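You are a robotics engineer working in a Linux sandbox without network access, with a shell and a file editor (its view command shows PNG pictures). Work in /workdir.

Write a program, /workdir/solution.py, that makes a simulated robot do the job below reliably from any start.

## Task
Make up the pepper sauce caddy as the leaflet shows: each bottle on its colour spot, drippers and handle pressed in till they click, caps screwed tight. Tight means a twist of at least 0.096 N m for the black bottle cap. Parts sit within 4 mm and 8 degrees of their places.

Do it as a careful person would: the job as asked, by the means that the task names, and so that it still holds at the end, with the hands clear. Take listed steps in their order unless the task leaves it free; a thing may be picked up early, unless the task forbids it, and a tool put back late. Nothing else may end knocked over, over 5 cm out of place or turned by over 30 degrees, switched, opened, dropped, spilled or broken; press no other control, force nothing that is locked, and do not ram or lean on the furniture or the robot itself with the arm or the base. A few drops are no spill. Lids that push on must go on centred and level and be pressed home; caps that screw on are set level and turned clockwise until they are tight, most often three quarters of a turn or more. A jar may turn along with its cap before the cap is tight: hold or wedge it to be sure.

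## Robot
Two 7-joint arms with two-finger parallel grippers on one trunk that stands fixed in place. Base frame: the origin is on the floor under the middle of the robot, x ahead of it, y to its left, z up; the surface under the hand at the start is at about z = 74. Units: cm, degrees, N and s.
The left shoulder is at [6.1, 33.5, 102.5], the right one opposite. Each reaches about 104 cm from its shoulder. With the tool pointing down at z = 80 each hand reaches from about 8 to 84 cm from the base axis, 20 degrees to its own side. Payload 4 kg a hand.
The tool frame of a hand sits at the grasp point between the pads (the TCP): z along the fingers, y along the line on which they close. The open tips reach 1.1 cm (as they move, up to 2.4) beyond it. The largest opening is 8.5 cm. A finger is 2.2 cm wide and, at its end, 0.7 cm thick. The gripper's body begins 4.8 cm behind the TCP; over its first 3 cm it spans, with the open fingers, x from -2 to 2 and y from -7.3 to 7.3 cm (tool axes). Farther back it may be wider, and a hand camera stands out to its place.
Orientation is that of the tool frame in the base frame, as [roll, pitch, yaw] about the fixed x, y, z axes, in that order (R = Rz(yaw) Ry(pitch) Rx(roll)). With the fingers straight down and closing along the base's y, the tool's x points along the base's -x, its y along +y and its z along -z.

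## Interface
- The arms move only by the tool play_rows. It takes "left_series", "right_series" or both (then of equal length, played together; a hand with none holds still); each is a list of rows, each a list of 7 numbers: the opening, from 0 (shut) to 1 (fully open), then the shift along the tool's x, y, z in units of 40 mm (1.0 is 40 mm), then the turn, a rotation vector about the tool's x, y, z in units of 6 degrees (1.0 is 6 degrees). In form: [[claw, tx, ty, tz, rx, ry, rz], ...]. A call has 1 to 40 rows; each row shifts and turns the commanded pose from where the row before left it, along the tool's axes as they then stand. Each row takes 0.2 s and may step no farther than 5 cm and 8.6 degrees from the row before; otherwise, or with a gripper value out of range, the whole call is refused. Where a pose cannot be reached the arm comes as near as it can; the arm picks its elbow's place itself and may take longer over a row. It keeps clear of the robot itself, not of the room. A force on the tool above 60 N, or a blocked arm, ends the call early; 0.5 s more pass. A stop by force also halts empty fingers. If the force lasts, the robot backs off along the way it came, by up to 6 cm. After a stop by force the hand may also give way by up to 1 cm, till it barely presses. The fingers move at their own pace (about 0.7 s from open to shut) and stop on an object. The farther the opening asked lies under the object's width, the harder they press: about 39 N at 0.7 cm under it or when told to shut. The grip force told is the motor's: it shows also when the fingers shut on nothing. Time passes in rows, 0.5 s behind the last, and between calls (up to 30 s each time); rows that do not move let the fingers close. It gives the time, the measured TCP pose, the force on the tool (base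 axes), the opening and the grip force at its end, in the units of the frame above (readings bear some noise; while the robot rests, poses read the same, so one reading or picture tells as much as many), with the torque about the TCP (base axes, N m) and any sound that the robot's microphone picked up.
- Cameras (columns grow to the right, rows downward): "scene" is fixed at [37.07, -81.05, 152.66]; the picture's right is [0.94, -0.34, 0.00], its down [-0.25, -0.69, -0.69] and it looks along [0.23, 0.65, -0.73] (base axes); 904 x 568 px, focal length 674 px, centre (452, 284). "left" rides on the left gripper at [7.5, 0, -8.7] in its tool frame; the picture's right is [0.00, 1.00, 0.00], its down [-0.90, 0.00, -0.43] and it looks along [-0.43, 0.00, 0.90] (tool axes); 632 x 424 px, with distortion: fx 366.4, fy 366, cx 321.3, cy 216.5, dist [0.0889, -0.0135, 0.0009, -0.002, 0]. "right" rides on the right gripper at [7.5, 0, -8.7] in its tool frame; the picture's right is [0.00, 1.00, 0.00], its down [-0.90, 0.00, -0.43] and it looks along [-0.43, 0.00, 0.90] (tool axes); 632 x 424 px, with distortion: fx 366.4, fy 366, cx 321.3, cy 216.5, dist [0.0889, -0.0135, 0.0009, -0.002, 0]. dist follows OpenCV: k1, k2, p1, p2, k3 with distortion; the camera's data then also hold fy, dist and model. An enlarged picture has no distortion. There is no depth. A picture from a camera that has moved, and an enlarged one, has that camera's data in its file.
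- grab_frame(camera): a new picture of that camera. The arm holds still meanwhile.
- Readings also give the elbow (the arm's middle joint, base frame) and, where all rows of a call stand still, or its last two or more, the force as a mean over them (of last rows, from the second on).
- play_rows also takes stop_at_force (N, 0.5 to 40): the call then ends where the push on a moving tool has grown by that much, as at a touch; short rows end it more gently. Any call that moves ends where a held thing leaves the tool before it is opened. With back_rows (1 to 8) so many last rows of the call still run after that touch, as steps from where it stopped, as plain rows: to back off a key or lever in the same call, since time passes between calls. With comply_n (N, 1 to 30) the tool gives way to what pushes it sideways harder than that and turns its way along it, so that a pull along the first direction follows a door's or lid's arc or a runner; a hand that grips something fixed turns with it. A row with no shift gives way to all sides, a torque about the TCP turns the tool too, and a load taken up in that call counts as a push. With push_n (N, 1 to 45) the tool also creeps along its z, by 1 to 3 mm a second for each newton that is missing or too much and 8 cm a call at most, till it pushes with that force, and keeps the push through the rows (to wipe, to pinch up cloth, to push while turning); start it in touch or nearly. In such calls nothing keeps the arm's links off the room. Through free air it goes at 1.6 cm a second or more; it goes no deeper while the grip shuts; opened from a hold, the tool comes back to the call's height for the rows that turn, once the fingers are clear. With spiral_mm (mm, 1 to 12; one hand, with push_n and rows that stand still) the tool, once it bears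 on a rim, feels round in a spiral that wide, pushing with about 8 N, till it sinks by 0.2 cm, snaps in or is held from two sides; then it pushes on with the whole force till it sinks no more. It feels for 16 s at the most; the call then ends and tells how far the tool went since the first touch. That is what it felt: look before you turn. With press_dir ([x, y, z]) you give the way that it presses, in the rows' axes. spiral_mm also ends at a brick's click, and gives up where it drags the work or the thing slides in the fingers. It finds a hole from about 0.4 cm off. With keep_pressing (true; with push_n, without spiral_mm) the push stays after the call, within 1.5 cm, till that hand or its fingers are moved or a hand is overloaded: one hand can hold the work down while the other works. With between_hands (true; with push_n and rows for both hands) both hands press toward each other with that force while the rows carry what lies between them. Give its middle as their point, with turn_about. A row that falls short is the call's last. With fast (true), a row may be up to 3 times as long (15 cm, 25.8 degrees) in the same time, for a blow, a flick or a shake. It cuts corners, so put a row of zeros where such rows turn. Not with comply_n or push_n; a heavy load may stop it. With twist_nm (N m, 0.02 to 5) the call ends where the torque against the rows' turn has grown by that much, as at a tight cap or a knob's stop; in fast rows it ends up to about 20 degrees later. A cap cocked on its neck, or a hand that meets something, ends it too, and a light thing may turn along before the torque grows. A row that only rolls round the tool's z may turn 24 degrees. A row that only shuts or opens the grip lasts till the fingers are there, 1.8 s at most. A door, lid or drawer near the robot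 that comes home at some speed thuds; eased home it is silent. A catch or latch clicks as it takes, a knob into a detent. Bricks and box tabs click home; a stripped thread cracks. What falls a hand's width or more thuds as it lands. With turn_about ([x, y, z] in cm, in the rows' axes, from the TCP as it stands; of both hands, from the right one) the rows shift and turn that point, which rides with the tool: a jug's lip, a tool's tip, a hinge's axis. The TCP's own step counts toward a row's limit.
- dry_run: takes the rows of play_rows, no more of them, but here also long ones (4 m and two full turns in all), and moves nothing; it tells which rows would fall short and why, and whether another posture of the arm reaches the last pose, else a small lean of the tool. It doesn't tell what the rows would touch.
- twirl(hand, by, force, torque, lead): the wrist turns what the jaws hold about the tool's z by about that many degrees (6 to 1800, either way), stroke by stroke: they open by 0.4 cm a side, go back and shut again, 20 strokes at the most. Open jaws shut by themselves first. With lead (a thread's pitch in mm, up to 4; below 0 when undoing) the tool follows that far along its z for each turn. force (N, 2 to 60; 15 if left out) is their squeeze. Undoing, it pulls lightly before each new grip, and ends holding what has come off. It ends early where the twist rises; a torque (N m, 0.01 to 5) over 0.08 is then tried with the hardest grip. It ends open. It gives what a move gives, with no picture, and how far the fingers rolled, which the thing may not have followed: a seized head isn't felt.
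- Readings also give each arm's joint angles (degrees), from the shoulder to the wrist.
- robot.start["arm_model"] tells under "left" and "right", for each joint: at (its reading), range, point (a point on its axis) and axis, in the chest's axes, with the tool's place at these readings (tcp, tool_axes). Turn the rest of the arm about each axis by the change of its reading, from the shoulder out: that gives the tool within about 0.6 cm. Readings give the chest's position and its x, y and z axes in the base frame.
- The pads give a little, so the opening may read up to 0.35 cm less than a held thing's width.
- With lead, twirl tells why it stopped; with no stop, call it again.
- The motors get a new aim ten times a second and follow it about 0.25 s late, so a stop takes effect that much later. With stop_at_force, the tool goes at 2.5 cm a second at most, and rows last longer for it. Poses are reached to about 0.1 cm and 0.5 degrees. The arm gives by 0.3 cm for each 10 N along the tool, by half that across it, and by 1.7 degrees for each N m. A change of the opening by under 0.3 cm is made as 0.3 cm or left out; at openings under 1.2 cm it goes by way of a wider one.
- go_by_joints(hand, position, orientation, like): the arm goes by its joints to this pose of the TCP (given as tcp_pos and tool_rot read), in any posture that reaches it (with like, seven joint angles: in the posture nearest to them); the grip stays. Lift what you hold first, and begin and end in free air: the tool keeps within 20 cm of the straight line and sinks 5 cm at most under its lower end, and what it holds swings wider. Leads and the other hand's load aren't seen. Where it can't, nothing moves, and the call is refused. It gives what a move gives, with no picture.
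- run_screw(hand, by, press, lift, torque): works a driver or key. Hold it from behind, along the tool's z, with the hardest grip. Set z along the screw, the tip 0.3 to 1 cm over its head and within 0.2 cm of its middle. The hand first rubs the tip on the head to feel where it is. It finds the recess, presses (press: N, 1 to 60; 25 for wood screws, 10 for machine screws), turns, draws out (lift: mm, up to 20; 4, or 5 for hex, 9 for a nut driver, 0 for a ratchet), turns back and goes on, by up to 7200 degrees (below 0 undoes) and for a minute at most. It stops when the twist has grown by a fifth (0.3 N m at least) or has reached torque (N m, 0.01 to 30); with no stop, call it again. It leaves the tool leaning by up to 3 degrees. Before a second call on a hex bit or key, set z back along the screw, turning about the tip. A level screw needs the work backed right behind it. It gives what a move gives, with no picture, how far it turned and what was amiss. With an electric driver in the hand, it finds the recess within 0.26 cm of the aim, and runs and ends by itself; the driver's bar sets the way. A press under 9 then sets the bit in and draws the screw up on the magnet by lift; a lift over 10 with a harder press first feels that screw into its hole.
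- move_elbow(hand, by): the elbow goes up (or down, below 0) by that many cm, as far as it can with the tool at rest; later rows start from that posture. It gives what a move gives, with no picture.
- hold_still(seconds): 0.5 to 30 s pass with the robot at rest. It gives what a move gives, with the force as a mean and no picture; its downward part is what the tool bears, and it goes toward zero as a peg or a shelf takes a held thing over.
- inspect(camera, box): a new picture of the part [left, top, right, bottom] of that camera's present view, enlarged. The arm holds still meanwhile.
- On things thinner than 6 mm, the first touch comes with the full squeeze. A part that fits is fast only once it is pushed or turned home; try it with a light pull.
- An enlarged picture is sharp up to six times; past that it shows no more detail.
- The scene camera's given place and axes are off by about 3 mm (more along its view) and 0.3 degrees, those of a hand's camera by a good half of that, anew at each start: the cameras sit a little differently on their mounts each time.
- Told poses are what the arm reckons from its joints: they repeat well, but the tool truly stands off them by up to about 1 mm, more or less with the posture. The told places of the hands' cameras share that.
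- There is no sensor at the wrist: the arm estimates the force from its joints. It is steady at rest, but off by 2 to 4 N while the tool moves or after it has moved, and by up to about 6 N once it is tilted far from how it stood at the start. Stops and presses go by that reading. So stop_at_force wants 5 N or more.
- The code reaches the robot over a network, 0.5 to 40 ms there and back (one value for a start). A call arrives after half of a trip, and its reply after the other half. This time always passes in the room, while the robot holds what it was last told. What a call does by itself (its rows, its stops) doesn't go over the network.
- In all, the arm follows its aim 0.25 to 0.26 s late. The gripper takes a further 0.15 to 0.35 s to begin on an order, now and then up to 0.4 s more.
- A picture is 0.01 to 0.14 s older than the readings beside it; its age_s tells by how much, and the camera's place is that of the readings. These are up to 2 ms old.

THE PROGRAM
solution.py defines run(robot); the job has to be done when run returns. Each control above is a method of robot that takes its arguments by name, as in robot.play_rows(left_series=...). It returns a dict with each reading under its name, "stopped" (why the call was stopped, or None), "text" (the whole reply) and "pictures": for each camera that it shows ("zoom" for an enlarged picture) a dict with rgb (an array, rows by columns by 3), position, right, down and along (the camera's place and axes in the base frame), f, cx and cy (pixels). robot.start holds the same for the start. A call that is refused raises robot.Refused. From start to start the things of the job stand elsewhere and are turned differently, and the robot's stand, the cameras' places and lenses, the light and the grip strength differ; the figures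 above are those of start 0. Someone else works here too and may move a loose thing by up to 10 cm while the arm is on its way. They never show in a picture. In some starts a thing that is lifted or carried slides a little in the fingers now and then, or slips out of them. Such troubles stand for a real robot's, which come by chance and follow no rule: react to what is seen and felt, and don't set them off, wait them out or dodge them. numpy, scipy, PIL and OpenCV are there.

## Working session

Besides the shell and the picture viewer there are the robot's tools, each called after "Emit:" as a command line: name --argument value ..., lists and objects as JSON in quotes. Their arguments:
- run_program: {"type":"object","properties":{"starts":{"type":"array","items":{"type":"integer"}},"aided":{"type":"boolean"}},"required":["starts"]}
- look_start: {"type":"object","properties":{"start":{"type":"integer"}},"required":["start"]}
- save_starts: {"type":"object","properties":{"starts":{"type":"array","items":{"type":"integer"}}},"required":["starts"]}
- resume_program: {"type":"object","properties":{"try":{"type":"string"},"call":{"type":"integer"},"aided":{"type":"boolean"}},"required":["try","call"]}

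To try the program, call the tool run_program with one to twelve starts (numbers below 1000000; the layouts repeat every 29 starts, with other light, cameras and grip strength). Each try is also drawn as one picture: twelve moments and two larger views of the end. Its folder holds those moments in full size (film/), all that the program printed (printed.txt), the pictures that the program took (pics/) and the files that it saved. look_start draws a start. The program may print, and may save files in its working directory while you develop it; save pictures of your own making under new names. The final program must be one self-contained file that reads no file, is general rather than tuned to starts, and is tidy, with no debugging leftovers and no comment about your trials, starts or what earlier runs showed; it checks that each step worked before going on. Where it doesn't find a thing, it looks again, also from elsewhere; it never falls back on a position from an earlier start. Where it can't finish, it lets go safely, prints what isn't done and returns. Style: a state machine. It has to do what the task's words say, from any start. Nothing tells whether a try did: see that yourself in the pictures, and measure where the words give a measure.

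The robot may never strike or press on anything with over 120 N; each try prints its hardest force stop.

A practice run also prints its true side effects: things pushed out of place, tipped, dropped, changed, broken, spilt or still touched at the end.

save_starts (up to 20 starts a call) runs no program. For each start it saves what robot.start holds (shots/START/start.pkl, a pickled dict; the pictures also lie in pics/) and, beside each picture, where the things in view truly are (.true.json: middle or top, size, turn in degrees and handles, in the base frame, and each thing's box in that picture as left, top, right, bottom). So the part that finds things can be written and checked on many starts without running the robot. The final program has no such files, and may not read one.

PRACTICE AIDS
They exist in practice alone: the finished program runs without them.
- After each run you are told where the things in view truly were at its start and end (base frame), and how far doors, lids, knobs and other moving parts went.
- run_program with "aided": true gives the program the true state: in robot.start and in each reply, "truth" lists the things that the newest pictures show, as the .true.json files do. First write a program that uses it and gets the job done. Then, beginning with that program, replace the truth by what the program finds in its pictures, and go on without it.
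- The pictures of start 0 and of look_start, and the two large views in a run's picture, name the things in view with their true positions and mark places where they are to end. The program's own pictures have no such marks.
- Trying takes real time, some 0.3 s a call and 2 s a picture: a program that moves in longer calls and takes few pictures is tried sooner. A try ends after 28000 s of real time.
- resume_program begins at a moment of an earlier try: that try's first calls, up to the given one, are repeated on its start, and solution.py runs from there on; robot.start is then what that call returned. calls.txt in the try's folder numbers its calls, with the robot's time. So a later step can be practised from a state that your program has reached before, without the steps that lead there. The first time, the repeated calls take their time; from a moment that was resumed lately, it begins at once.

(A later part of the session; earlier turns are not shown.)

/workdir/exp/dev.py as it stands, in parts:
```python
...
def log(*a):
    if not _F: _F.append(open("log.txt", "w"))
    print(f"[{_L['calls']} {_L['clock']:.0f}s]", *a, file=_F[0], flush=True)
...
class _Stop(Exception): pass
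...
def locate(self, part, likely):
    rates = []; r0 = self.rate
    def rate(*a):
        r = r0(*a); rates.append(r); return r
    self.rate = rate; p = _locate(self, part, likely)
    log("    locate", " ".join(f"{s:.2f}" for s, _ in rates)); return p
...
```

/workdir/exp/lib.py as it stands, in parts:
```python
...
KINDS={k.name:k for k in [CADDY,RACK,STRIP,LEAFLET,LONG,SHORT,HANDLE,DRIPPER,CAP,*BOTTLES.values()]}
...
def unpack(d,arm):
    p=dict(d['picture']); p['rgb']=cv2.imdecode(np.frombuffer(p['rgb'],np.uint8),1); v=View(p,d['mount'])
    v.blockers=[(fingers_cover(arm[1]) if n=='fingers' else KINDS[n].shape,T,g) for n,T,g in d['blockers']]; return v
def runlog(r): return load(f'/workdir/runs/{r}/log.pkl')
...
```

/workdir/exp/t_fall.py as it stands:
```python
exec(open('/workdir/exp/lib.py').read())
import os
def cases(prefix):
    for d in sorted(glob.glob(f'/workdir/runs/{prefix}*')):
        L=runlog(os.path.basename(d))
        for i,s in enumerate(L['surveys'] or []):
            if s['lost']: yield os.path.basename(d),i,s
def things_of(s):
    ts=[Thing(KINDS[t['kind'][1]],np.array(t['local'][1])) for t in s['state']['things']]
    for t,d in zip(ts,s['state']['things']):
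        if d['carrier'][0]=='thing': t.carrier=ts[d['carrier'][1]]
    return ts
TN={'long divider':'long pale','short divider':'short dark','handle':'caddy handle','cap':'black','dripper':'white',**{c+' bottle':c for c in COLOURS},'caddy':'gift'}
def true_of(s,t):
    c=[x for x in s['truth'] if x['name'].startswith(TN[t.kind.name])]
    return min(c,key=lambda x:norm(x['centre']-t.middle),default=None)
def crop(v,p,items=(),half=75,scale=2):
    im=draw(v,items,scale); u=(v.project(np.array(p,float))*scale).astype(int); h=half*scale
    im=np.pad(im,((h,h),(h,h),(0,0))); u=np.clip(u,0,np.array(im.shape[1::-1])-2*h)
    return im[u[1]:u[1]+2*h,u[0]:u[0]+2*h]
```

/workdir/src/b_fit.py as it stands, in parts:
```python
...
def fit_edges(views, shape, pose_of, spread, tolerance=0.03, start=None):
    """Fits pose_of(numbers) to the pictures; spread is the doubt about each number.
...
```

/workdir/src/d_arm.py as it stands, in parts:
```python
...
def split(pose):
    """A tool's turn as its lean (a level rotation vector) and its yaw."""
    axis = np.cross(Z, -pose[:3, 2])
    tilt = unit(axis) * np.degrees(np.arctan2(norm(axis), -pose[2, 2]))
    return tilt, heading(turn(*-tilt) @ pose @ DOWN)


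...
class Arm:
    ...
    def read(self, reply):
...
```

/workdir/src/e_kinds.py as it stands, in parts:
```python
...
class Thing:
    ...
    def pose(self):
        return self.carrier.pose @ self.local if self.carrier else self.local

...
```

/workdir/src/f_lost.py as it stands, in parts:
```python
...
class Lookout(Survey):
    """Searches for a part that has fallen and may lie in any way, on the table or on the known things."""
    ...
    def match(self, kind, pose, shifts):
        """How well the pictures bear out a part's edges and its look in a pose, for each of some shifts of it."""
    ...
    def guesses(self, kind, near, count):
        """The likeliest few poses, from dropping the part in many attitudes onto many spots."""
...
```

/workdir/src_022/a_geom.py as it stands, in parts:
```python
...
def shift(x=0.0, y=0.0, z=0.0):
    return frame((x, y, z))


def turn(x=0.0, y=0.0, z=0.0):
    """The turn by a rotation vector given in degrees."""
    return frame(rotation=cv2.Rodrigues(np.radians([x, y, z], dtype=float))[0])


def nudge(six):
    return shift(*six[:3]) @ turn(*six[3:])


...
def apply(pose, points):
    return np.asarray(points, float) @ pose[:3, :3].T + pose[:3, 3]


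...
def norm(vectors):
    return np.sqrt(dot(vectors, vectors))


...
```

View /workdir/tmp/a.png

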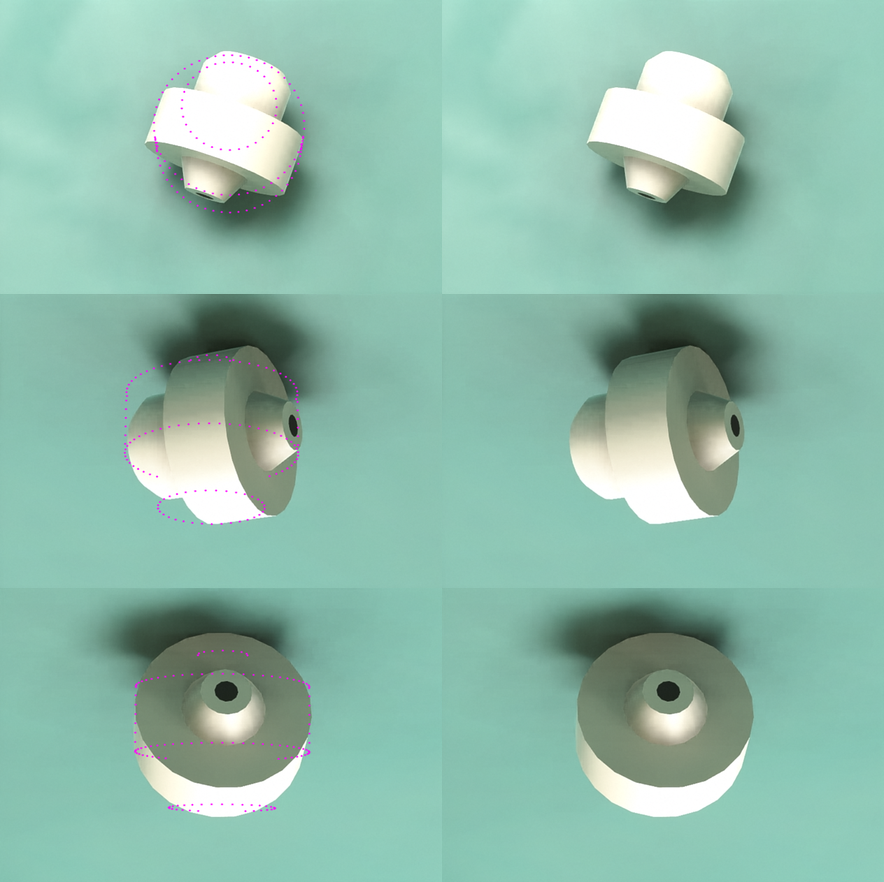

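View /workdir/tmp/b.png

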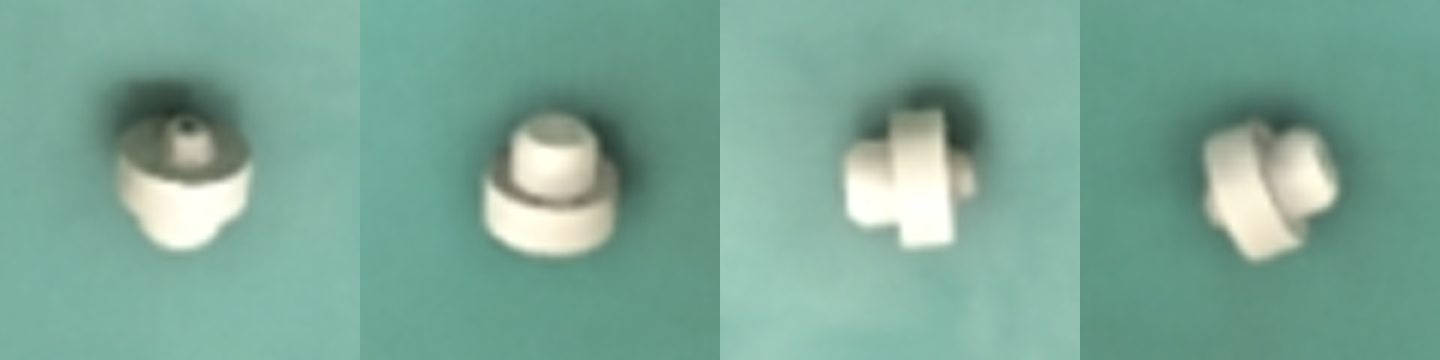

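```bash
cd /workdir; cat src/b_fit.py; cat src/f_find.py
```

```text
# ----------------------------------------------------------------------------
# Shapes, pictures, and the fit of a shape's edges to pictures
# ----------------------------------------------------------------------------

class Shape:
    """A rigid thing: the edges that show in a picture, and its solids (glass hides nothing)."""

    def __init__(self, spacing):
        self.spacing = spacing
        self.points, self.tangents = np.zeros((0, 3)), np.zeros((0, 3))
        self.rods, self.boxes, self.drums, self.glass = [], [], [], []

    def _add(self, points, tangents):
        self.points = np.vstack([self.points, points])
        self.tangents = np.vstack([self.tangents, np.broadcast_to(tangents, points.shape)])

    def _along(self, a, b):
        count = max(1, int(norm(b - a) / self.spacing))
        return a + np.outer((np.arange(count) + 1) / (count + 1), b - a)

    def line(self, *corners):
        corners = np.array(corners, float)
        for a, b in zip(corners, corners[1:]):
            self._add(self._along(a, b), unit(b - a))

    def ring(self, centre, radius, u=X, v=Y, count=12):
        count = max(count, int(2 * np.pi * radius / self.spacing))
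        angles = np.linspace(0, 2 * np.pi, count, endpoint=False)[:, None]
        self._add(centre + radius * (np.cos(angles) * u + np.sin(angles) * v),
                  np.cos(angles) * v - np.sin(angles) * u)

    def rod(self, a, b, radius):
        """The two outlines of a cylinder, which depend on where it is seen from."""
        a, b = np.array(a, float), np.array(b, float)
        self.rods.append((self._along(a, b), unit(b - a), radius))

    def box(self, a, b):
        self.boxes.append((np.minimum(a, b), np.maximum(a, b)))

    def block(self, a, b):
        """A box whose top shows its four edges."""
        self.box(a, b)
        self.line((a[0], a[1], b[2]), (b[0], a[1], b[2]), b, (a[0], b[1], b[2]), (a[0], a[1], b[2]))

    def drum(self, radius, bottom, top):
        self.drums.append((radius, bottom, top))

    def edges(self, eye):
        points, tangents = [self.points], [self.tangents]
        for axis_points, axis, radius in self.rods:
            across = eye - axis_points[0]
            across -= axis * (across @ axis)
            cosine = min(0.99, radius / max(norm(across), 1e-6))
            for side in (-1, 1):
                sideways = side * np.sqrt(1 - cosine ** 2) * np.cross(axis, unit(across))
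                points.append(axis_points + radius * (cosine * unit(across) + sideways))
                tangents.append(np.broadcast_to(axis, axis_points.shape))
        return np.vstack(points), np.vstack(tangents)

    def hides(self, points, eye, grow=-0.02):
        """Which of the points the solids hide from the eye (all in the shape's frame)."""
        ray = eye - points
        ray = np.where(np.abs(ray) < 1e-9, 1e-9, ray)
        hidden = np.zeros(len(points), bool)
        for low, high in self.boxes:
            a, b = (low - grow - points) / ray, (high + grow - points) / ray
            enter, leave = np.minimum(a, b).max(1), np.maximum(a, b).min(1)
            hidden |= np.maximum(enter, 0) < np.minimum(leave, 1)
        for radius, bottom, top in self.drums:
            a, b = (bottom - grow - points[:, 2]) / ray[:, 2], (top + grow - points[:, 2]) / ray[:, 2]
            enter, leave = np.maximum(np.minimum(a, b), 0), np.minimum(np.maximum(a, b), 1)
            nearest = -(points[:, :2] * ray[:, :2]).sum(1) / (ray[:, :2] ** 2).sum(1)
            nearest = np.minimum(np.maximum(nearest, enter), leave)
            hidden |= (enter < leave) & (norm(points[:, :2] + nearest[:, None] * ray[:, :2]) < radius + grow)
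        return hidden

    def distance(self, points):
        """How far each point is from the nearest solid (below zero inside it)."""
        boxes = (np.abs(points - (low + high) / 2) - (high - low) / 2 for low, high in self.boxes)
        drums = (np.stack([norm(points[..., :2]) - radius,
                           np.abs(points[..., 2] - (bottom + top) / 2) - (top - bottom) / 2], -1)
                 for radius, bottom, top in self.drums + self.glass)
        return functools.reduce(np.minimum, (norm(np.maximum(beyond, 0)) + np.minimum(beyond.max(-1), 0)
                                             for beyond in itertools.chain(boxes, drums)))

    def clouds(self, count=2):
        """For each solid, points on its outside."""
        angles = np.radians(np.arange(0, 360, 45))
        return ([lattice(*np.linspace(low, high, count).T) for low, high in self.boxes]
                + [np.array([(radius * np.cos(a), radius * np.sin(a), z) for a in angles for z in (bottom, top)])
                   for radius, bottom, top in self.drums + self.glass])


class View:
    """A picture with its camera's pose (x right, y down, z along) and what stands in the way."""

    def __init__(self, picture, mount=np.eye(4)):
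        axes = np.array([picture[k] for k in ("right", "down", "along")], float).T
        self.told = frame(picture["position"], Rotation.from_matrix(axes).as_matrix())
        self.pose = self.told @ mount
        self.rgb = picture["rgb"].astype(np.float32)
        self.focal = np.array([picture["f"], picture.get("fy", picture["f"])], float)
        self.centre = np.array([picture["cx"], picture["cy"]], float) - 0.5
        self.distortion = picture.get("dist")
        self.size = np.array(self.rgb.shape[1::-1])
        self.blockers = []

    @property
    def eye(self):
        return self.pose[:3, 3]

    def seen_from(self, pose):
        """The same view with its poses given in another frame."""
        view, back = copy.copy(self), inverse(pose)
        view.pose = back @ self.pose
        view.blockers = [(shape, back @ at, grow) for shape, at, grow in self.blockers]
        return view

    def project(self, points):
        local = (points - self.eye) @ self.pose[:3, :3]
        xy = np.clip(local[..., :2] / np.maximum(local[..., 2:], 1e-3), -1.6, 1.6)
        if self.distortion is not None:
            k1, k2, p1, p2, k3 = self.distortion
            x, y, r2 = xy[..., 0], xy[..., 1], np.minimum((xy ** 2).sum(-1), 2.0)
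            gain = 1 + r2 * (k1 + r2 * (k2 + r2 * k3))
            xy = np.stack([x * gain + 2 * p1 * x * y + p2 * (r2 + 2 * x * x),
                           y * gain + p1 * (r2 + 2 * y * y) + 2 * p2 * x * y], -1)
        return xy * self.focal + self.centre

    def scale(self, point):
        """Pixels per cm at a point."""
        return self.focal[0] / max(1.0, (point - self.eye) @ self.pose[:3, 2])

    def inside(self, pixels, margin=2):
        return ((pixels >= margin) & (pixels < self.size - 1 - margin)).all(-1)

    def sees(self, points, margin=2):
        seen = self.inside(self.project(points), margin)
        for shape, pose, grow in self.blockers:
            back = inverse(pose)
            seen[seen] = ~shape.hides(apply(back, points[seen]), apply(back, self.eye), grow)
        return seen

    def sample(self, pixels, image=None):
        flat = pixels.reshape(len(pixels), -1, 2).astype(np.float32)
        image = self.rgb if image is None else image
        values = cv2.remap(image, flat, None, cv2.INTER_LINEAR, borderMode=cv2.BORDER_REPLICATE)
        return values.reshape(pixels.shape[:-1] + image.shape[2:])


class EdgeProbe:
    """How strong an edge is at each distance across a shape's expected edges in one picture."""

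    STEPS = 24

    def __init__(self, view, shape, pose, span):
        eye = apply(inverse(pose), view.eye)
        local, tangents = shape.edges(eye)
        points = apply(pose, local)
        pixels = view.project(points)
        scale = view.scale(points.mean(0))
        along = (view.project(points + 0.01 * tangents @ pose[:3, :3].T) - pixels) / (0.01 * scale)
        keep = view.sees(points, 5) & ~shape.hides(local, eye) & (norm(along) > 0.2)
        self.view, self.local, self.pixels = view, local[keep], pixels[keep]
        self.count = int(keep.sum())
        self.step = max(0.5, span * scale / self.STEPS)
        self.pixel = 1 / scale
        along = unit(along[keep])
        self.normal = along[:, ::-1] * [1, -1]
        if not self.count:
            return
        across = np.arange(-self.STEPS - 6, self.STEPS + 7) * self.step
        width = np.linspace(-1, 1, 7) * min(5.0, 0.25 * shape.spacing * scale)
        grid = (self.pixels[:, None, None] + across[:, None, None] * self.normal[:, None, None]
                + width[:, None] * along[:, None, None])
        profile = view.sample(grid).mean(2)
        profile = cv2.GaussianBlur(profile, (9, 1), max(0.8, 1.0 / self.step))
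        slope = norm(profile[:, 2:] - profile[:, :-2]) / (2 * min(self.step, 1.0))
        slope = slope[:, 4:-4] * 120 / (60 + profile[:, 5:-5].mean(2))
        left, middle, right = slope[:, :-2], slope[:, 1:-1], slope[:, 2:]
        is_peak = (middle >= left) & (middle > right)
        between = 0.5 * (left - right) / np.minimum(left + right - 2 * middle, -1e-6)
        self.places = (np.arange(-self.STEPS, self.STEPS + 1) + between * is_peak) * self.step * self.pixel
        self.strength = is_peak * middle ** 2 / (middle ** 2 + 5.0 ** 2)

    def offsets(self, pose):
        """How far (cm) the edges of the shape in this pose lie across from the probed ones."""
        return ((self.view.project(apply(pose, self.local)) - self.pixels) * self.normal).sum(1) * self.pixel


def fit_edges(views, shape, pose_of, spread, tolerance=0.03, start=None):
    """Fits pose_of(numbers) to the pictures; spread is the doubt about each number.

    Gives the numbers, the share of the edges that the pictures bear out, and the numbers' doubt."""
    spread = np.array(spread, float)
    numbers = np.zeros(len(spread)) if start is None else np.array(start, float)
    trials = np.random.default_rng(0).normal(size=(1500, len(spread)))
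    support, doubt = 0.0, spread
    for stage, span in enumerate((None, 6 * tolerance, 4 * tolerance)):
        pose = pose_of(numbers)
        moved = [pose_of(numbers + step) for step in np.diag(spread * 0.01)]
        if span is None:
            corners = shape.edges(10 * Z)[0]
            reach = norm(np.hstack([apply(m, corners) - apply(pose, corners) for m in moved]))
            span = max(8 * tolerance, 200 * np.percentile(reach, 75))
        probes = [p for p in (EdgeProbe(v, shape, pose, span) for v in views) if p.count]
        if sum(p.count for p in probes) < 8:
            return numbers, 0.0, spread
        slopes = np.vstack([np.stack([p.offsets(m) * 100 for m in moved], 1) for p in probes])
        places, strength = np.vstack([p.places for p in probes]), np.vstack([p.strength for p in probes])
        sharp = np.concatenate([np.full(p.count, max(tolerance, 0.9 * p.pixel)) for p in probes])
        prior, change = numbers / spread, np.zeros(len(spread))
        if stage == 0:
            cell = np.concatenate([np.full(p.count, p.step * p.pixel) for p in probes])
            rows = np.arange(len(cell))
            for size, blur in ((1.0, 3.0), (0.4, 1.8), (0.15, 1.2)):
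                field = np.pad(cv2.GaussianBlur(strength, (13, 1), blur), ((0, 0), (1, 1)))
                guesses = change + size * trials * (np.arange(len(trials)) > 0)[:, None]
                columns = (np.rint(some @ slopes.T / cell).astype(int) + EdgeProbe.STEPS + 1
                           for some in np.split(guesses, 15))
                score = np.concatenate([field[rows, np.clip(at, 0, field.shape[1] - 1)].mean(1) for at in columns])
                change = guesses[np.argmax(score * np.exp(-0.01 * norm(prior + guesses) ** 2))]
        for widen in (2.5, 2.0, 1.5, 1.2, 1.0, 1.0):
            misses = places - (slopes @ change)[:, None]
            pull = strength * np.exp(-0.5 * (misses / (widen * sharp[:, None])) ** 2)
            best = np.arange(len(pull)), pull.argmax(1)
            weight = pull[best] / (1.5 * sharp) ** 2
            normal = slopes.T @ (slopes * weight[:, None]) + np.eye(len(spread))
            change = change + np.linalg.solve(normal, slopes.T @ (weight * misses[best]) - prior - change)
        numbers = numbers + change * spread
        support, doubt = float(pull[best].mean()), np.sqrt(np.diag(np.linalg.inv(normal))) * spread
    return numbers, support, doubt


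def best_of(fits):
    """Of several (support, pose), the pose that the pictures bear out best."""
    return max(fits, key=lambda fit: fit[0])[1]


# ----------------------------------------------------------------------------
# Finding things in wide pictures of the table
# ----------------------------------------------------------------------------

# Colours as measured against the table's: log red / green, log blue / green, and the spread of each.
TINTS = {"grey": (0.39, 0.02, 0.12, 0.1), "cedar": (0.79, -0.32, 0.12, 0.14), "pine": (0.63, -0.36, 0.1, 0.14),
         "red": (1.45, -0.08, 0.36, 0.2), "brown": (0.68, -0.1, 0.2, 0.14), "yellow": (0.58, -1.4, 0.16, 0.55),
         "green": (-0.03, -0.75, 0.18, 0.32)}


def tones_of(view):
    """For each pixel, measured against the table: log red / green, log blue / green and log brightness."""
    top = lattice(np.arange(30, 85, 1.5), np.arange(-55, 55, 1.5), [TABLE])
    table = np.median(view.sample(np.vstack([view.project(top[view.sees(top)]), view.centre])[None])[0], 0)
    ratio = np.log((cv2.GaussianBlur(view.rgb, (0, 0), 0.8) + 4) / (table + 4))
    return ratio[..., 0] - ratio[..., 1], ratio[..., 2] - ratio[..., 1], ratio.mean(2)


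def likeness(tones, look):
    """How well each pixel matches a look."""
    red, blue, light = tones
    if look == "solid":
        return np.clip(np.maximum((np.hypot(red, blue) - 0.1) / 0.15, (-0.7 - light) / 0.3), 0, 1)
    if look == "dark wood":
        return likeness(tones, "solid") * np.clip(np.maximum((-0.4 - light) / 0.5, (blue + 0.28) / 0.12), 0, 1)
    if look == "white":
        return likeness(tones, "grey") * np.clip((light + 0.05) / 0.25, 0, 1)
    if look == "black":
        return np.maximum(likeness(tones, "grey") * np.clip(-light / 0.3, 0, 1), np.clip((-0.9 - light) / 0.3, 0, 1))
    a, b, da, db = TINTS[look]
    return np.exp(-(((red - a) / da) ** 2 + ((blue - b) / db) ** 2) ** 2 / 6)


class Survey:
    """Searches several views for a kind's marks; what has been found is left out of later searches."""

    STEP = 0.4
    XS, YS = np.arange(24, 108, STEP), np.arange(-64, 64, STEP)

    def __init__(self, views):
        self.views = [view.seen_from(np.eye(4)) for view in views]
        self.tones = [tones_of(view) for view in views]
        self.unexplained = [np.ones(view.rgb.shape[:2], np.uint8) for view in views]
        for view, mask in zip(views, self.unexplained):
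            for shape, pose, _ in view.blockers:
                self.blank(view, mask, shape, pose)

    @staticmethod
    def blank(view, mask, shape, pose):
        for cloud in shape.clouds(5):
            hull = cv2.convexHull(np.rint(view.project(apply(pose, cloud))).astype(np.int32))
            cv2.fillConvexPoly(mask, hull, 0)
            cv2.polylines(mask, [hull], True, 0, 5)

    def explain(self, thing):
        for view, mask in zip(self.views, self.unexplained):
            self.blank(view, mask, thing.kind.shape, thing.pose)
            view.blockers.append((thing.kind.shape, thing.pose, 0.1))

    def evidence(self, look, height):
        """A map of how well the views agree on that look at that height over the table."""
        points = np.stack(np.broadcast_arrays(self.XS[:, None], self.YS, TABLE + height), -1)
        name, maps = "solid" if look == "clear" else look, []
        for view, tones, mask in zip(self.views, self.tones, self.unexplained):
            pixels = view.project(points).astype(np.float32)
            maps.append([cv2.remap(image, pixels, None, cv2.INTER_LINEAR) for image in (likeness(tones, name), mask)])
        values, seen = np.moveaxis(maps, 1, 0)
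        if name != "solid":
            return (values * seen).sum(0) / (seen.sum(0) + 0.3)
        hull = np.where(seen.any(0), np.where(seen, values, 1).min(0), 0.3)
        return 1 - hull if look == "clear" else hull

    def places(self, kind, count):
        """The best few places for a kind by its marks, as (score, pose)."""
        maps = [self.evidence(look, points[0, 2]).astype(np.float32) for look, points in kind.marks]
        yaws = np.arange(0, kind.period or 1, 4.0 if kind.radius > 5 else 10.0)
        best, best_yaw = np.zeros((2, len(self.XS), len(self.YS)))
        for yaw in yaws:
            score = 1.0
            for evidence, (look, points) in zip(maps, kind.marks):
                cells = np.rint(apply(turn(z=yaw), points)[:, :2] / self.STEP).astype(int)
                half = np.abs(cells).max()
                kernel = np.zeros((2 * half + 1,) * 2, np.float32)
                np.add.at(kernel, tuple((cells + half).T), 1 / len(cells))
                share = cv2.filter2D(evidence, -1, kernel, borderType=cv2.BORDER_REPLICATE)
                score = score * (share ** 2 if look == "clear" else share)
            best, best_yaw = np.maximum(best, score), np.where(score > best, yaw, best_yaw)
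        smooth, found = cv2.GaussianBlur(best, (0, 0), 0.8), []
        for _ in range(count):
            i, j = np.unravel_index(smooth.argmax(), smooth.shape)
            found.append((float(best[i, j]), shift(self.XS[i], self.YS[j], TABLE) @ turn(z=best_yaw[i, j])))
            cv2.circle(smooth, (int(j), int(i)), int(min(kind.radius + 0.8, 4) / self.STEP), 0, -1)
        return found

    def refine(self, kind, pose):
        """Fits a kind's edges near a pose on the table; gives the support and the pose."""
        def pose_of(n):
            return pose @ shift(n[0], n[1]) @ turn(z=n[2])
        spread = [0.3, 0.3, min(8.0, 25 / kind.radius) if kind.period else 1e-3]
        numbers, support, _ = fit_edges(self.views, kind.shape, pose_of, spread, 0.06)
        return support, pose_of(numbers)

    def find(self, kind):
        """The pose of the likeliest thing of this kind that is not yet explained, if there is one."""
        places = self.places(kind, 3)
        turns = (0, -25, 25) if kind.period == 90 else (0, 180) if kind is RACK else (0,)
        fits = [(score, *self.refine(kind, pose @ turn(z=by))) for score, pose in places for by in turns
                if score >= max(0.2, 0.6 * places[0][0])]
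        _, support, pose = max(fits, key=lambda fit: fit[0] * fit[1], default=(0, 0, None))
        return pose if support > 0.3 else None

    def spots(self, caddy):
        """Where each colour's spot lies in the caddy."""
        cells = [np.array([x, y, FLOOR]) for x, y in mirrored(CELL, CELL)]
        match = np.zeros((len(cells), len(COLOURS)))
        for (i, cell), (j, colour) in itertools.product(enumerate(cells), enumerate(COLOURS)):
            points = apply(caddy.pose, cell + circle(0.5, 0.15))
            values = [view.sample(view.project(points)[None], likeness(tones, colour))[0][view.sees(points)]
                      for view, tones in zip(self.views, self.tones)]
            match[i, j] = np.concatenate(values + [[0]]).mean()
        order = max(itertools.permutations(range(len(cells))), key=lambda o: match[o, range(len(o))].sum())
        if np.sort(match[order, range(len(order))])[1] < 0.3:
            raise Trouble("the colour spots are not plain to see")
        return {colour: cells[i] for colour, i in zip(COLOURS, order)}
```

```bash
cd /workdir; cat > tmp/v.py <<'E'
exec(open('/workdir/exp/t_fall.py').read())
for n,(r,i,s) in enumerate(cases('025_start146')):
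    if n not in (1,3): continue
    ts=things_of(s); t=ts[s['lost'][-1]]
    views=[unpack(*v) for v in s['views']]
    L=Lookout(views,[x for x in ts if x is not t],'solid')
    k=t.kind; near=t.middle
    for p in L.guesses(k,near,16):
        sc,q=L.rate(k,p,near,[0.35, 0.35, 0.25, 6, 6, 5])
        print(apply(p,k.middle),p[:3,2],'->',apply(q,k.middle),q[:3,2],round(sc,2))
    print('lying')
    for yaw in range(0,360,30):
        p=shift(54.1,-55.6,74)@turn(z=yaw)@k.rests[0].pose@shift(z=.2)
        sc,q=L.rate(k,p,near,[0.35, 0.35, 0.25, 6, 6, 5])
        _,sup,_=fit_edges(L.views,k.shape,lambda n:q@nudge(n),[.01]*6,.06)
        print(apply(p,k.middle),p[:3,2],L.match(k,p,np.zeros((1,3))).ravel(),'->',apply(q,k.middle),q[:3,2],round(sc,2),round(sup,2),L.match(k,q,np.zeros((1,3))).ravel())
E
python3 tmp/v.py
```

```text
[ 54.07 -55.6   75.06] [0.19 0.32 0.93] -> [ 54.16 -55.69  74.95] [0.06 0.34 0.94] 0.13
[ 54.04 -55.69  75.  ] [0. 0. 1.] -> [ 54.13 -55.71  74.85] [-0.14  0.1   0.99] 0.13
[ 54.09 -55.56  75.  ] [0. 0. 1.] -> [ 54.13 -55.71  74.85] [-0.15  0.1   0.98] 0.13
[ 54.17 -55.69  75.  ] [0. 0. 1.] -> [ 54.13 -55.72  74.87] [-0.01  0.01  1.  ] 0.13
[ 54.22 -55.69  75.06] [-0.37  0.    0.93] -> [ 54.14 -55.72  74.84] [-0.24  0.13  0.96] 0.14
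[ 54.17 -55.68  75.07] [0.   0.42 0.91] -> [ 54.21 -55.69  75.08] [-0.02  0.46  0.89] 0.13
[ 54.16 -55.6   75.07] [-0.37  0.21  0.91] -> [ 54.14 -55.73  74.83] [-0.24  0.16  0.96] 0.14
[ 54.09 -55.43  75.  ] [0. 0. 1.] -> [ 54.12 -55.7   74.91] [ 0.07 -0.06  1.  ] 0.13
[ 54.05 -55.7   75.06] [-0.32  0.19  0.93] -> [ 54.14 -55.73  74.84] [-0.24  0.15  0.96] 0.14
[ 54.1  -55.55  75.06] [-0.19 -0.32  0.93] -> [ 54.11 -55.75  75.04] [-0.29 -0.35  0.89] 0.12
[ 54.   -55.76  75.07] [0.21 0.37 0.91] -> [ 54.08 -55.73  74.85] [0.17 0.38 0.91] 0.13
[ 53.91 -55.82  75.06] [0.   0.37 0.93] -> [ 54.1  -55.73  74.87] [0.1  0.4  0.91] 0.13
[ 53.91 -55.77  75.  ] [0. 0. 1.] -> [ 54.12 -55.71  74.89] [ 0.03 -0.02  1.  ] 0.13
[ 54.09 -55.44  75.06] [0.   0.37 0.93] -> [ 54.2  -55.68  75.02] [-0.03  0.4   0.92] 0.13
[ 54.03 -55.7   75.07] [-0.21 -0.37  0.91] -> [ 54.1  -55.77  75.  ] [-0.29 -0.36  0.89] 0.12
[ 54.16 -55.69  75.06] [0.37 0.   0.93] -> [ 54.08 -55.67  74.99] [0.37 0.07 0.93] 0.12
lying
[ 54.1 -55.6  75. ] [-1.  0.  0.] [0.19 0.89] -> [ 54.05 -55.54  75.  ] [-0.98  0.11 -0.18] 0.07 0.41 [0.18 0.87]
[ 54.1 -55.6  75. ] [-0.87 -0.5   0.  ] [0.22 0.89] -> [ 54.21 -55.63  75.15] [-0.73 -0.68 -0.04] 0.11 0.52 [0.24 0.93]
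[ 54.1 -55.6  75. ] [-0.5  -0.87  0.  ] [0.28 0.92] -> [ 54.12 -55.72  75.05] [-0.59 -0.81  0.01] 0.15 0.6 [0.28 0.93]
[ 54.1 -55.6  75. ] [-0. -1.  0.] [0.26 0.93] -> [ 54.05 -55.66  75.06] [ 0.05 -0.99  0.13] 0.09 0.41 [0.25 0.92]
[ 54.1 -55.6  75. ] [ 0.5  -0.87  0.  ] [0.21 0.92] -> [ 54.15 -55.64  75.06] [ 0.35 -0.87 -0.34] 0.09 0.42 [0.23 0.93]
[ 54.1 -55.6  75. ] [ 0.87 -0.5   0.  ] [0.15 0.92] -> [ 54.06 -55.48  75.33] [ 0.79 -0.61 -0.12] 0.06 0.41 [0.17 0.86]
[ 54.1 -55.6  75. ] [ 1. -0.  0.] [0.22 0.93] -> [ 54.1  -55.72  75.14] [ 1.   -0.09 -0.  ] 0.09 0.46 [0.21 0.92]
[ 54.1 -55.6  75. ] [0.87 0.5  0.  ] [0.2  0.93] -> [ 54.12 -55.75  75.1 ] [ 0.93  0.36 -0.04] 0.09 0.46 [0.22 0.93]
[ 54.1 -55.6  75. ] [0.5  0.87 0.  ] [0.26 0.91] -> [ 53.9  -56.05  75.03] [ 0.59  0.81 -0.  ] 0.1 0.51 [0.25 0.8 ]
[ 54.1 -55.6  75. ] [0. 1. 0.] [0.25 0.92] -> [ 54.15 -55.73  75.19] [-0.05  1.    0.06] 0.11 0.47 [0.25 0.91]
[ 54.1 -55.6  75. ] [-0.5   0.87  0.  ] [0.21 0.93] -> [ 54.11 -55.72  75.06] [-0.47  0.87 -0.11] 0.09 0.45 [0.22 0.93]
[ 54.1 -55.6  75. ] [-0.87  0.5   0.  ] [0.12 0.92] -> [ 54.06 -55.68  74.96] [-0.89  0.46 -0.05] 0.05 0.39 [0.14 0.92]
[ 54.22 -55.69  75.06] [-0.37  0.    0.93] -> [ 54.2  -55.71  74.9 ] [-0.29  0.15  0.94] 0.15
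[ 54.07 -55.6   75.06] [0.19 0.32 0.93] -> [ 54.1  -55.69  75.02] [0.12 0.32 0.94] 0.14
[ 54.04 -55.69  75.  ] [0. 0. 1.] -> [ 54.07 -55.78  74.79] [-0.08  0.15  0.99] 0.14
[ 54.09 -55.56  75.  ] [0. 0. 1.] -> [ 54.09 -55.77  74.81] [-0.09  0.15  0.98] 0.14
[ 54.17 -55.68  75.07] [0.   0.42 0.91] -> [ 54.16 -55.72  75.01] [0.   0.37 0.93] 0.13
[ 54.17 -55.69  75.  ] [0. 0. 1.] -> [ 54.07 -55.78  74.8 ] [-0.08  0.16  0.98] 0.14
[ 53.91 -55.77  75.  ] [0. 0. 1.] -> [ 54.04 -55.81  74.76] [-0.03  0.16  0.99] 0.14
[ 54.   -55.76  75.07] [0.21 0.37 0.91] -> [ 54.11 -55.7   75.01] [0.11 0.36 0.93] 0.13
[ 54.16 -55.6   75.07] [-0.37  0.21  0.91] -> [ 54.19 -55.72  74.89] [-0.3   0.16  0.94] 0.15
[ 54.05 -55.7   75.06] [-0.32  0.19  0.93] -> [ 54.18 -55.72  74.89] [-0.28  0.16  0.95] 0.15
[ 54.1  -55.55  75.06] [-0.19 -0.32  0.93] -> [ 54.17 -55.69  75.19] [-0.41 -0.19  0.89] 0.12
[ 53.9  -55.65  75.06] [0.19 0.32 0.93] -> [ 54.11 -55.7   75.01] [0.09 0.35 0.93] 0.14
[ 54.14 -55.97  75.06] [-0.19  0.32  0.93] -> [ 54.07 -55.84  74.8 ] [-0.15  0.28  0.95] 0.14
[ 54.16 -55.69  75.06] [0.37 0.   0.93] -> [ 54.06 -55.67  75.  ] [0.39 0.03 0.92] 0.13
[ 53.91 -55.82  75.06] [0.   0.37 0.93] -> [ 54.18 -55.7   75.02] [-0.05  0.44  0.9 ] 0.13
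[ 53.91 -55.64  75.  ] [0. 0. 1.] -> [ 54.06 -55.79  74.77] [-0.04  0.14  0.99] 0.14
lying
[ 54.1 -55.6  75. ] [-1.  0.  0.] [0.16 0.91] -> [ 53.99 -55.75  75.06] [-0.99 -0.06 -0.13] 0.07 0.37 [0.2  0.93]
[ 54.1 -55.6  75. ] [-0.87 -0.5   0.  ] [0.26 0.89] -> [ 54.16 -55.65  75.08] [-0.71 -0.71 -0.02] 0.13 0.54 [0.28 0.92]
[ 54.1 -55.6  75. ] [-0.5  -0.87  0.  ] [0.27 0.92] -> [ 54.12 -55.67  75.07] [-0.57 -0.82 -0.04] 0.17 0.62 [0.29 0.93]
[ 54.1 -55.6  75. ] [-0. -1.  0.] [0.2  0.93] -> [ 54.06 -55.74  74.98] [-0.01 -1.    0.05] 0.08 0.38 [0.23 0.92]
[ 54.1 -55.6  75. ] [ 0.5  -0.87  0.  ] [0.19 0.9 ] -> [ 54.07 -55.76  74.93] [ 0.36 -0.9  -0.24] 0.08 0.41 [0.21 0.9 ]
[ 54.1 -55.6  75. ] [ 0.87 -0.5   0.  ] [0.22 0.9 ] -> [ 54.1  -55.6   75.23] [ 0.87 -0.48 -0.08] 0.08 0.41 [0.22 0.91]
[ 54.1 -55.6  75. ] [ 1. -0.  0.] [0.18 0.93] -> [ 54.07 -55.68  75.14] [ 0.98 -0.11  0.13] 0.08 0.44 [0.21 0.93]
[ 54.1 -55.6  75. ] [0.87 0.5  0.  ] [0.23 0.92] -> [ 54.08 -55.76  75.08] [ 0.92  0.4  -0.05] 0.09 0.42 [0.23 0.93]
[ 54.1 -55.6  75. ] [0.5  0.87 0.  ] [0.27 0.92] -> [ 53.99 -55.91  75.02] [0.55 0.82 0.16] 0.11 0.47 [0.26 0.91]
[ 54.1 -55.6  75. ] [0. 1. 0.] [0.19 0.92] -> [ 54.07 -55.69  75.14] [-0.2   0.98 -0.02] 0.07 0.43 [0.18 0.93]
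[ 54.1 -55.6  75. ] [-0.5   0.87  0.  ] [0.2  0.92] -> [ 54.14 -55.74  75.18] [-0.41  0.91 -0.02] 0.09 0.44 [0.21 0.93]
[ 54.1 -55.6  75. ] [-0.87  0.5   0.  ] [0.19 0.91] -> [ 54.14 -55.66  75.11] [-0.77  0.63 -0.03] 0.07 0.4 [0.2  0.92]
```

```bash
cd /workdir; cat > exp/t_att.py <<'E'
exec(open('/workdir/exp/t_fall.py').read())
import time
for pre in sys.argv[1:]:
  for n,(r,i,s) in enumerate(cases(pre)):
    ts=things_of(s); t=ts[s['lost'][-1]]; k=t.kind
    if k.period: continue
    tr=true_of(s,t)
    if tr is None: continue
    views=[unpack(*v) for v in s['views']]
    L=Lookout(views,[x for x in ts if x is not t],'solid')
    p=L.locate(t,[])
    if p is None: print(r,n,'none'); continue
    mid=shift(*apply(p,k.middle)); t0=time.time(); res=[]
    for tilt in range(0,181,30):
      for yaw in range(0,360,30) if 0<tilt<180 else (0,):
        a=turn(z=yaw)@turn(y=tilt)@shift(*-k.middle)
        f=lambda n:mid@nudge(n)@a
        nn,sup,_=fit_edges(L.views,k.shape,f,[.2,.2,.15,8,8,8],.06); res.append((sup,f(nn)))
    res.sort(key=lambda x:-x[0]); b=res[0][1]
    other=[x for x in res if x[1][:3,2]@b[:3,2]<.8][0]
    tl=lambda p:np.degrees(np.arccos(p[2,2]))
    print(r,n,k.name,'true',tr['tilt'],tr['yaw'],f"old {tl(p):.0f} e{norm(apply(p,k.middle)-tr['centre']):.2f} | new {tl(b):.0f} {b[:3,2]} sup {res[0][0]:.2f} e{norm(apply(b,k.middle)-tr['centre']):.2f} | other {tl(other[1]):.0f} {other[0]:.2f} {time.time()-t0:.1f}s",flush=True)
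E
ls runs | cut -c1-3 | uniq | tr '\n' ' '; nproc; for p in 019 020 021 022 023 024 025; do python3 exp/t_att.py $p > tmp/att_$p.txt 2>&1 & done; wait; cat tmp/att_*.txt | cut -c1-200
```

```text
002 003 004 005 006 007 008 009 010 011 012 013 014 015 016 017 018 019 020 021 022 024 025 2
019_start1 12 dripper true 152 -124.0 old 168 e0.32 | new 156 [-0.28 -0.3  -0.91] sup 0.60 e0.32 | other 165 0.53 15.9s
019_start1 13 cap true 90 172.0 old 92 e0.25 | new 89 [0.09 1.   0.02] sup 0.74 e0.26 | other 93 0.69 8.6s
Traceback (most recent call last):
  File "/workdir/exp/t_att.py", line 4, in <module>
    for n,(r,i,s) in enumerate(cases(pre)):
                     ~~~~~~~~~^^^^^^^^^^^^
  File "<string>", line 5, in cases
  File "<string>", line 26, in runlog
  File "<string>", line 4, in load
FileNotFoundError: [Errno 2] No such file or directory: '/workdir/runs/019_start5/log.pkl'
022_start87 23 dripper true 0 -114.0 old 175 e0.80 | new 3 [-0.05 -0.03  1.  ] sup 0.61 e0.60 | other 170 0.59 15.8s
022_start87 24 dripper true 180 -72.0 old 178 e0.45 | new 176 [-0.07 -0.   -1.  ] sup 0.61 e0.46 | other 133 0.56 13.1s
022_start87 25 cap true 90 58.0 old 90 e0.44 | new 90 [ 0.86 -0.52 -0.01] sup 0.52 e0.45 | other 90 0.50 12.6s
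022_start87 26 cap true 0 -39.0 old 0 e0.22 | new 179 [-0.01 -0.   -1.  ] sup 0.58 e0.33 | other 2 0.55 13.0s
024_start67 3 cap true 0 43.0 old 0 e0.19 | new 180 [-0.  0. -1.] sup 0.62 e0.13 | other 2 0.59 17.5s
024_start69 19 dripper true 180 -100.0 old 177 e0.06 | new 177 [ 0.02 -0.05 -1.  ] sup 0.58 e0.07 | other 128 0.52 12.1s
024_start69 20 dripper true 0 162.0 old 144 e19.45 | new 143 [ 0.52  0.32 -0.79] sup 0.64 e19.49 | other 138 0.55 12.1s
024_start69 21 dripper true 152 88.0 old 155 e0.36 | new 155 [-0.38 -0.19 -0.91] sup 0.68 e0.37 | other 25 0.55 12.2s
024_start69 22 none
024_start69 23 none
024_start69 24 none
024_start69 25 cap true 0 22.0 old 169 e86.33 | new 170 [ 0.13  0.12 -0.98] sup 0.67 e86.28 | other 113 0.63 5.7s
024_start87 42 dripper true 152 162.0 old 155 e0.11 | new 158 [ 0.15 -0.34 -0.93] sup 0.59 e0.11 | other 158 0.52 7.4s
024_start87 43 cap true 0 33.0 old 0 e0.21 | new 1 [-0.   -0.01  1.  ] sup 0.63 e0.23 | other 178 0.61 8.3s
024_start87 44 cap true 0 83.0 old 0 e0.27 | new 179 [ 0.01 -0.01 -1.  ] sup 0.65 e0.37 | other 2 0.59 8.3s
024_start91 57 dripper true 152 -59.0 old 155 e0.15 | new 143 [-0.23 -0.56 -0.8 ] sup 0.62 e0.20 | other 146 0.55 7.4s
024_start91 58 cap true 90 -93.0 old 90 e0.25 | new 89 [-1.    0.08  0.02] sup 0.57 e0.46 | other 92 0.55 8.1s
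024_start95 72 dripper true 0 67.0 old 117 e24.95 | new 56 [0.63 0.53 0.56] sup 0.66 e25.16 | other 98 0.57 6.2s
024_start95 73 dripper true 0 67.0 old 0 e0.05 | new 3 [-0.04 -0.04  1.  ] sup 0.71 e0.08 | other 178 0.66 7.7s
024_start95 74 cap true 0 96.0 old 0 e0.10 | new 178 [ 0.01 -0.03 -1.  ] sup 0.74 e0.12 | other 1 0.71 8.5s
025_start146 1 dripper true 90 145.0 old 170 e0.24 | new 93 [-0.59 -0.81 -0.05] sup 0.60 e0.09 | other 84 0.54 15.8s
025_start146 2 dripper true 90 145.0 old 163 e0.14 | new 89 [-0.59 -0.81  0.01] sup 0.60 e0.13 | other 90 0.51 13.3s
025_start146 3 dripper true 90 145.0 old 170 e0.16 | new 91 [-0.6  -0.8  -0.02] sup 0.63 e0.10 | other 176 0.52 11.6s
025_start146 4 dripper true 90 145.0 old 162 e0.17 | new 92 [-0.58 -0.82 -0.04] sup 0.62 e0.08 | other 137 0.54 11.3s
025_start146 5 dripper true 90 145.0 old 158 e0.08 | new 92 [-0.6  -0.8  -0.04] sup 0.59 e0.10 | other 130 0.51 7.5s
025_start146 6 dripper true 90 145.0 old 166 e0.17 | new 92 [-0.58 -0.82 -0.03] sup 0.63 e0.08 | other 136 0.53 7.7s
025_start146 7 dripper true 90 145.0 old 162 e0.16 | new 91 [-0.58 -0.82 -0.02] sup 0.64 e0.09 | other 138 0.52 7.6s
025_start146 8 dripper true 90 145.0 old 162 e0.14 | new 90 [-0.6  -0.8  -0.01] sup 0.57 e0.10 | other 133 0.50 7.6s
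025_start148 10 cap true 0 -178.0 old 0 e0.26 | new 176 [-0.02 -0.07 -1.  ] sup 0.55 e0.45 | other 3 0.48 8.4s
025_start152 11 dripper true 0 -114.0 old 0 e0.05 | new 6 [-0.09 -0.02  1.  ] sup 0.55 e0.17 | other 169 0.54 7.3s
025_start153 13 dripper true 0 -135.0 old 0 e0.10 | new 4 [0.07 0.02 1.  ] sup 0.64 e0.13 | other 174 0.61 7.3s
025_start154 15 cap true 0 104.0 old 0 e0.13 | new 178 [ 0.01  0.03 -1.  ] sup 0.62 e0.19 | other 2 0.60 8.4s
```

```bash
cd /workdir; cat > exp/t_att2.py <<'E'
exec(open('/workdir/exp/t_fall.py').read())
import time
def sweep(views,k,middle,tol=.03):
    mid=shift(*middle); res=[]
    for tilt in range(0,181,30):
      for yaw in range(0,360,30) if 0<tilt<180 else (0,):
        a=turn(z=yaw)@turn(y=tilt)@shift(*-k.middle)
        f=lambda n:mid@nudge(n)@a
        nn,sup,_=fit_edges(views,k.shape,f,[.15,.15,.06,7,7,7],tol); res.append((sup,f(nn)))
    res.sort(key=lambda x:-x[0]); return res
for pre in sys.argv[1:]:
 for d in sorted(glob.glob(f'/workdir/runs/{pre}*/log.pkl')):
  r=d.split('/')[-2]; L=runlog(r)
  for i,f in enumerate(L['fits']):
    k=KINDS[f['kind']]
    if k.period or f['state']!='approach' or (f['support']>.6 and f['before'][2,2]>.95): continue
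    v=unpack(f['view'],f['arm']); t0=time.time(); m=apply(f['before'],k.middle)
    res=sweep([v],k,m); b=res[0][1]
    other=[x for x in res if x[1][:3,2]@b[:3,2]<.8][0]
    tl=lambda p:np.degrees(np.arccos(p[2,2]))
    tr=min(f['truth'],key=lambda t:norm(t['centre']-m),default=dict(tilt=-1,centre=np.zeros(3),name='-'))
    print(r,i,k.name,'true',tr['name'][:5],tr['tilt'],f"d{norm(m-tr['centre']):.1f} old {tl(f['after']):.0f} sup {f['support']:.2f} | new {tl(b):.0f} {b[:3,2]} sup {res[0][0]:.2f} e{norm(apply(b,k.middle)-tr['centre']):.2f} | other {tl(other[1]):.0f} {other[0]:.2f} {time.time()-t0:.1f}s",flush=True)
E
python3 exp/t_att2.py 025 021 > tmp/att_a.txt 2>&1 & python3 exp/t_att2.py 022 024 > tmp/att_b.txt 2>&1; wait; cat tmp/att_[ab].txt | cut -c1-200
```

```text
025_start146 46 dripper true white 90 d0.2 old 170 sup 0.26 | new 90 [-0.56 -0.83 -0.  ] sup 0.70 e0.18 | other 90 0.59 1.3s
025_start146 47 dripper true white 90 d0.1 old 163 sup 0.23 | new 91 [-0.57 -0.82 -0.01] sup 0.74 e0.25 | other 89 0.60 1.3s
025_start146 48 dripper true white 90 d0.2 old 170 sup 0.22 | new 91 [-0.57 -0.82 -0.01] sup 0.75 e0.18 | other 89 0.60 1.3s
025_start146 49 dripper true white 90 d0.2 old 161 sup 0.24 | new 90 [-0.57 -0.82 -0.01] sup 0.73 e0.20 | other 119 0.52 1.3s
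025_start146 50 dripper true white 90 d0.1 old 159 sup 0.25 | new 91 [-0.56 -0.83 -0.02] sup 0.80 e0.07 | other 89 0.70 1.3s
025_start146 51 dripper true white 90 d0.2 old 166 sup 0.20 | new 91 [-0.57 -0.82 -0.01] sup 0.73 e0.17 | other 89 0.61 1.3s
025_start146 52 dripper true white 90 d0.2 old 162 sup 0.24 | new 91 [-0.57 -0.82 -0.01] sup 0.75 e0.23 | other 119 0.55 1.3s
025_start148 53 cap true black 0 d6.7 old 0 sup 0.02 | new 124 [ 0.38 -0.73 -0.56] sup 0.02 e6.71 | other 32 0.02 1.5s
025_start153 37 dripper true white 0 d5.4 old 0 sup 0.01 | new 150 [-0.25  0.44 -0.86] sup 0.01 e5.39 | other 150 0.01 1.5s
022_start87 47 cap true black 0 d0.1 old 0 sup 0.54 | new 175 [ 0.02 -0.08 -1.  ] sup 0.71 e0.13 | other 4 0.61 1.7s
022_start87 48 cap true black 0 d0.6 old 0 sup 0.44 | new 175 [ 0.01  0.1  -1.  ] sup 0.62 e0.47 | other 5 0.52 1.5s
022_start87 49 cap true black 0 d0.1 old 0 sup 0.46 | new 178 [-0.01  0.04 -1.  ] sup 0.66 e0.31 | other 1 0.53 1.6s
024_start69 26 dripper true white 152 d0.1 old 146 sup 0.64 | new 152 [ 0.4   0.26 -0.88] sup 0.79 e0.21 | other 28 0.48 1.8s
024_start69 29 dripper true white 90 d0.6 old 90 sup 0.80 | new 136 [-0.01  0.69 -0.72] sup 0.54 e0.10 | other 98 0.38 1.8s
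```

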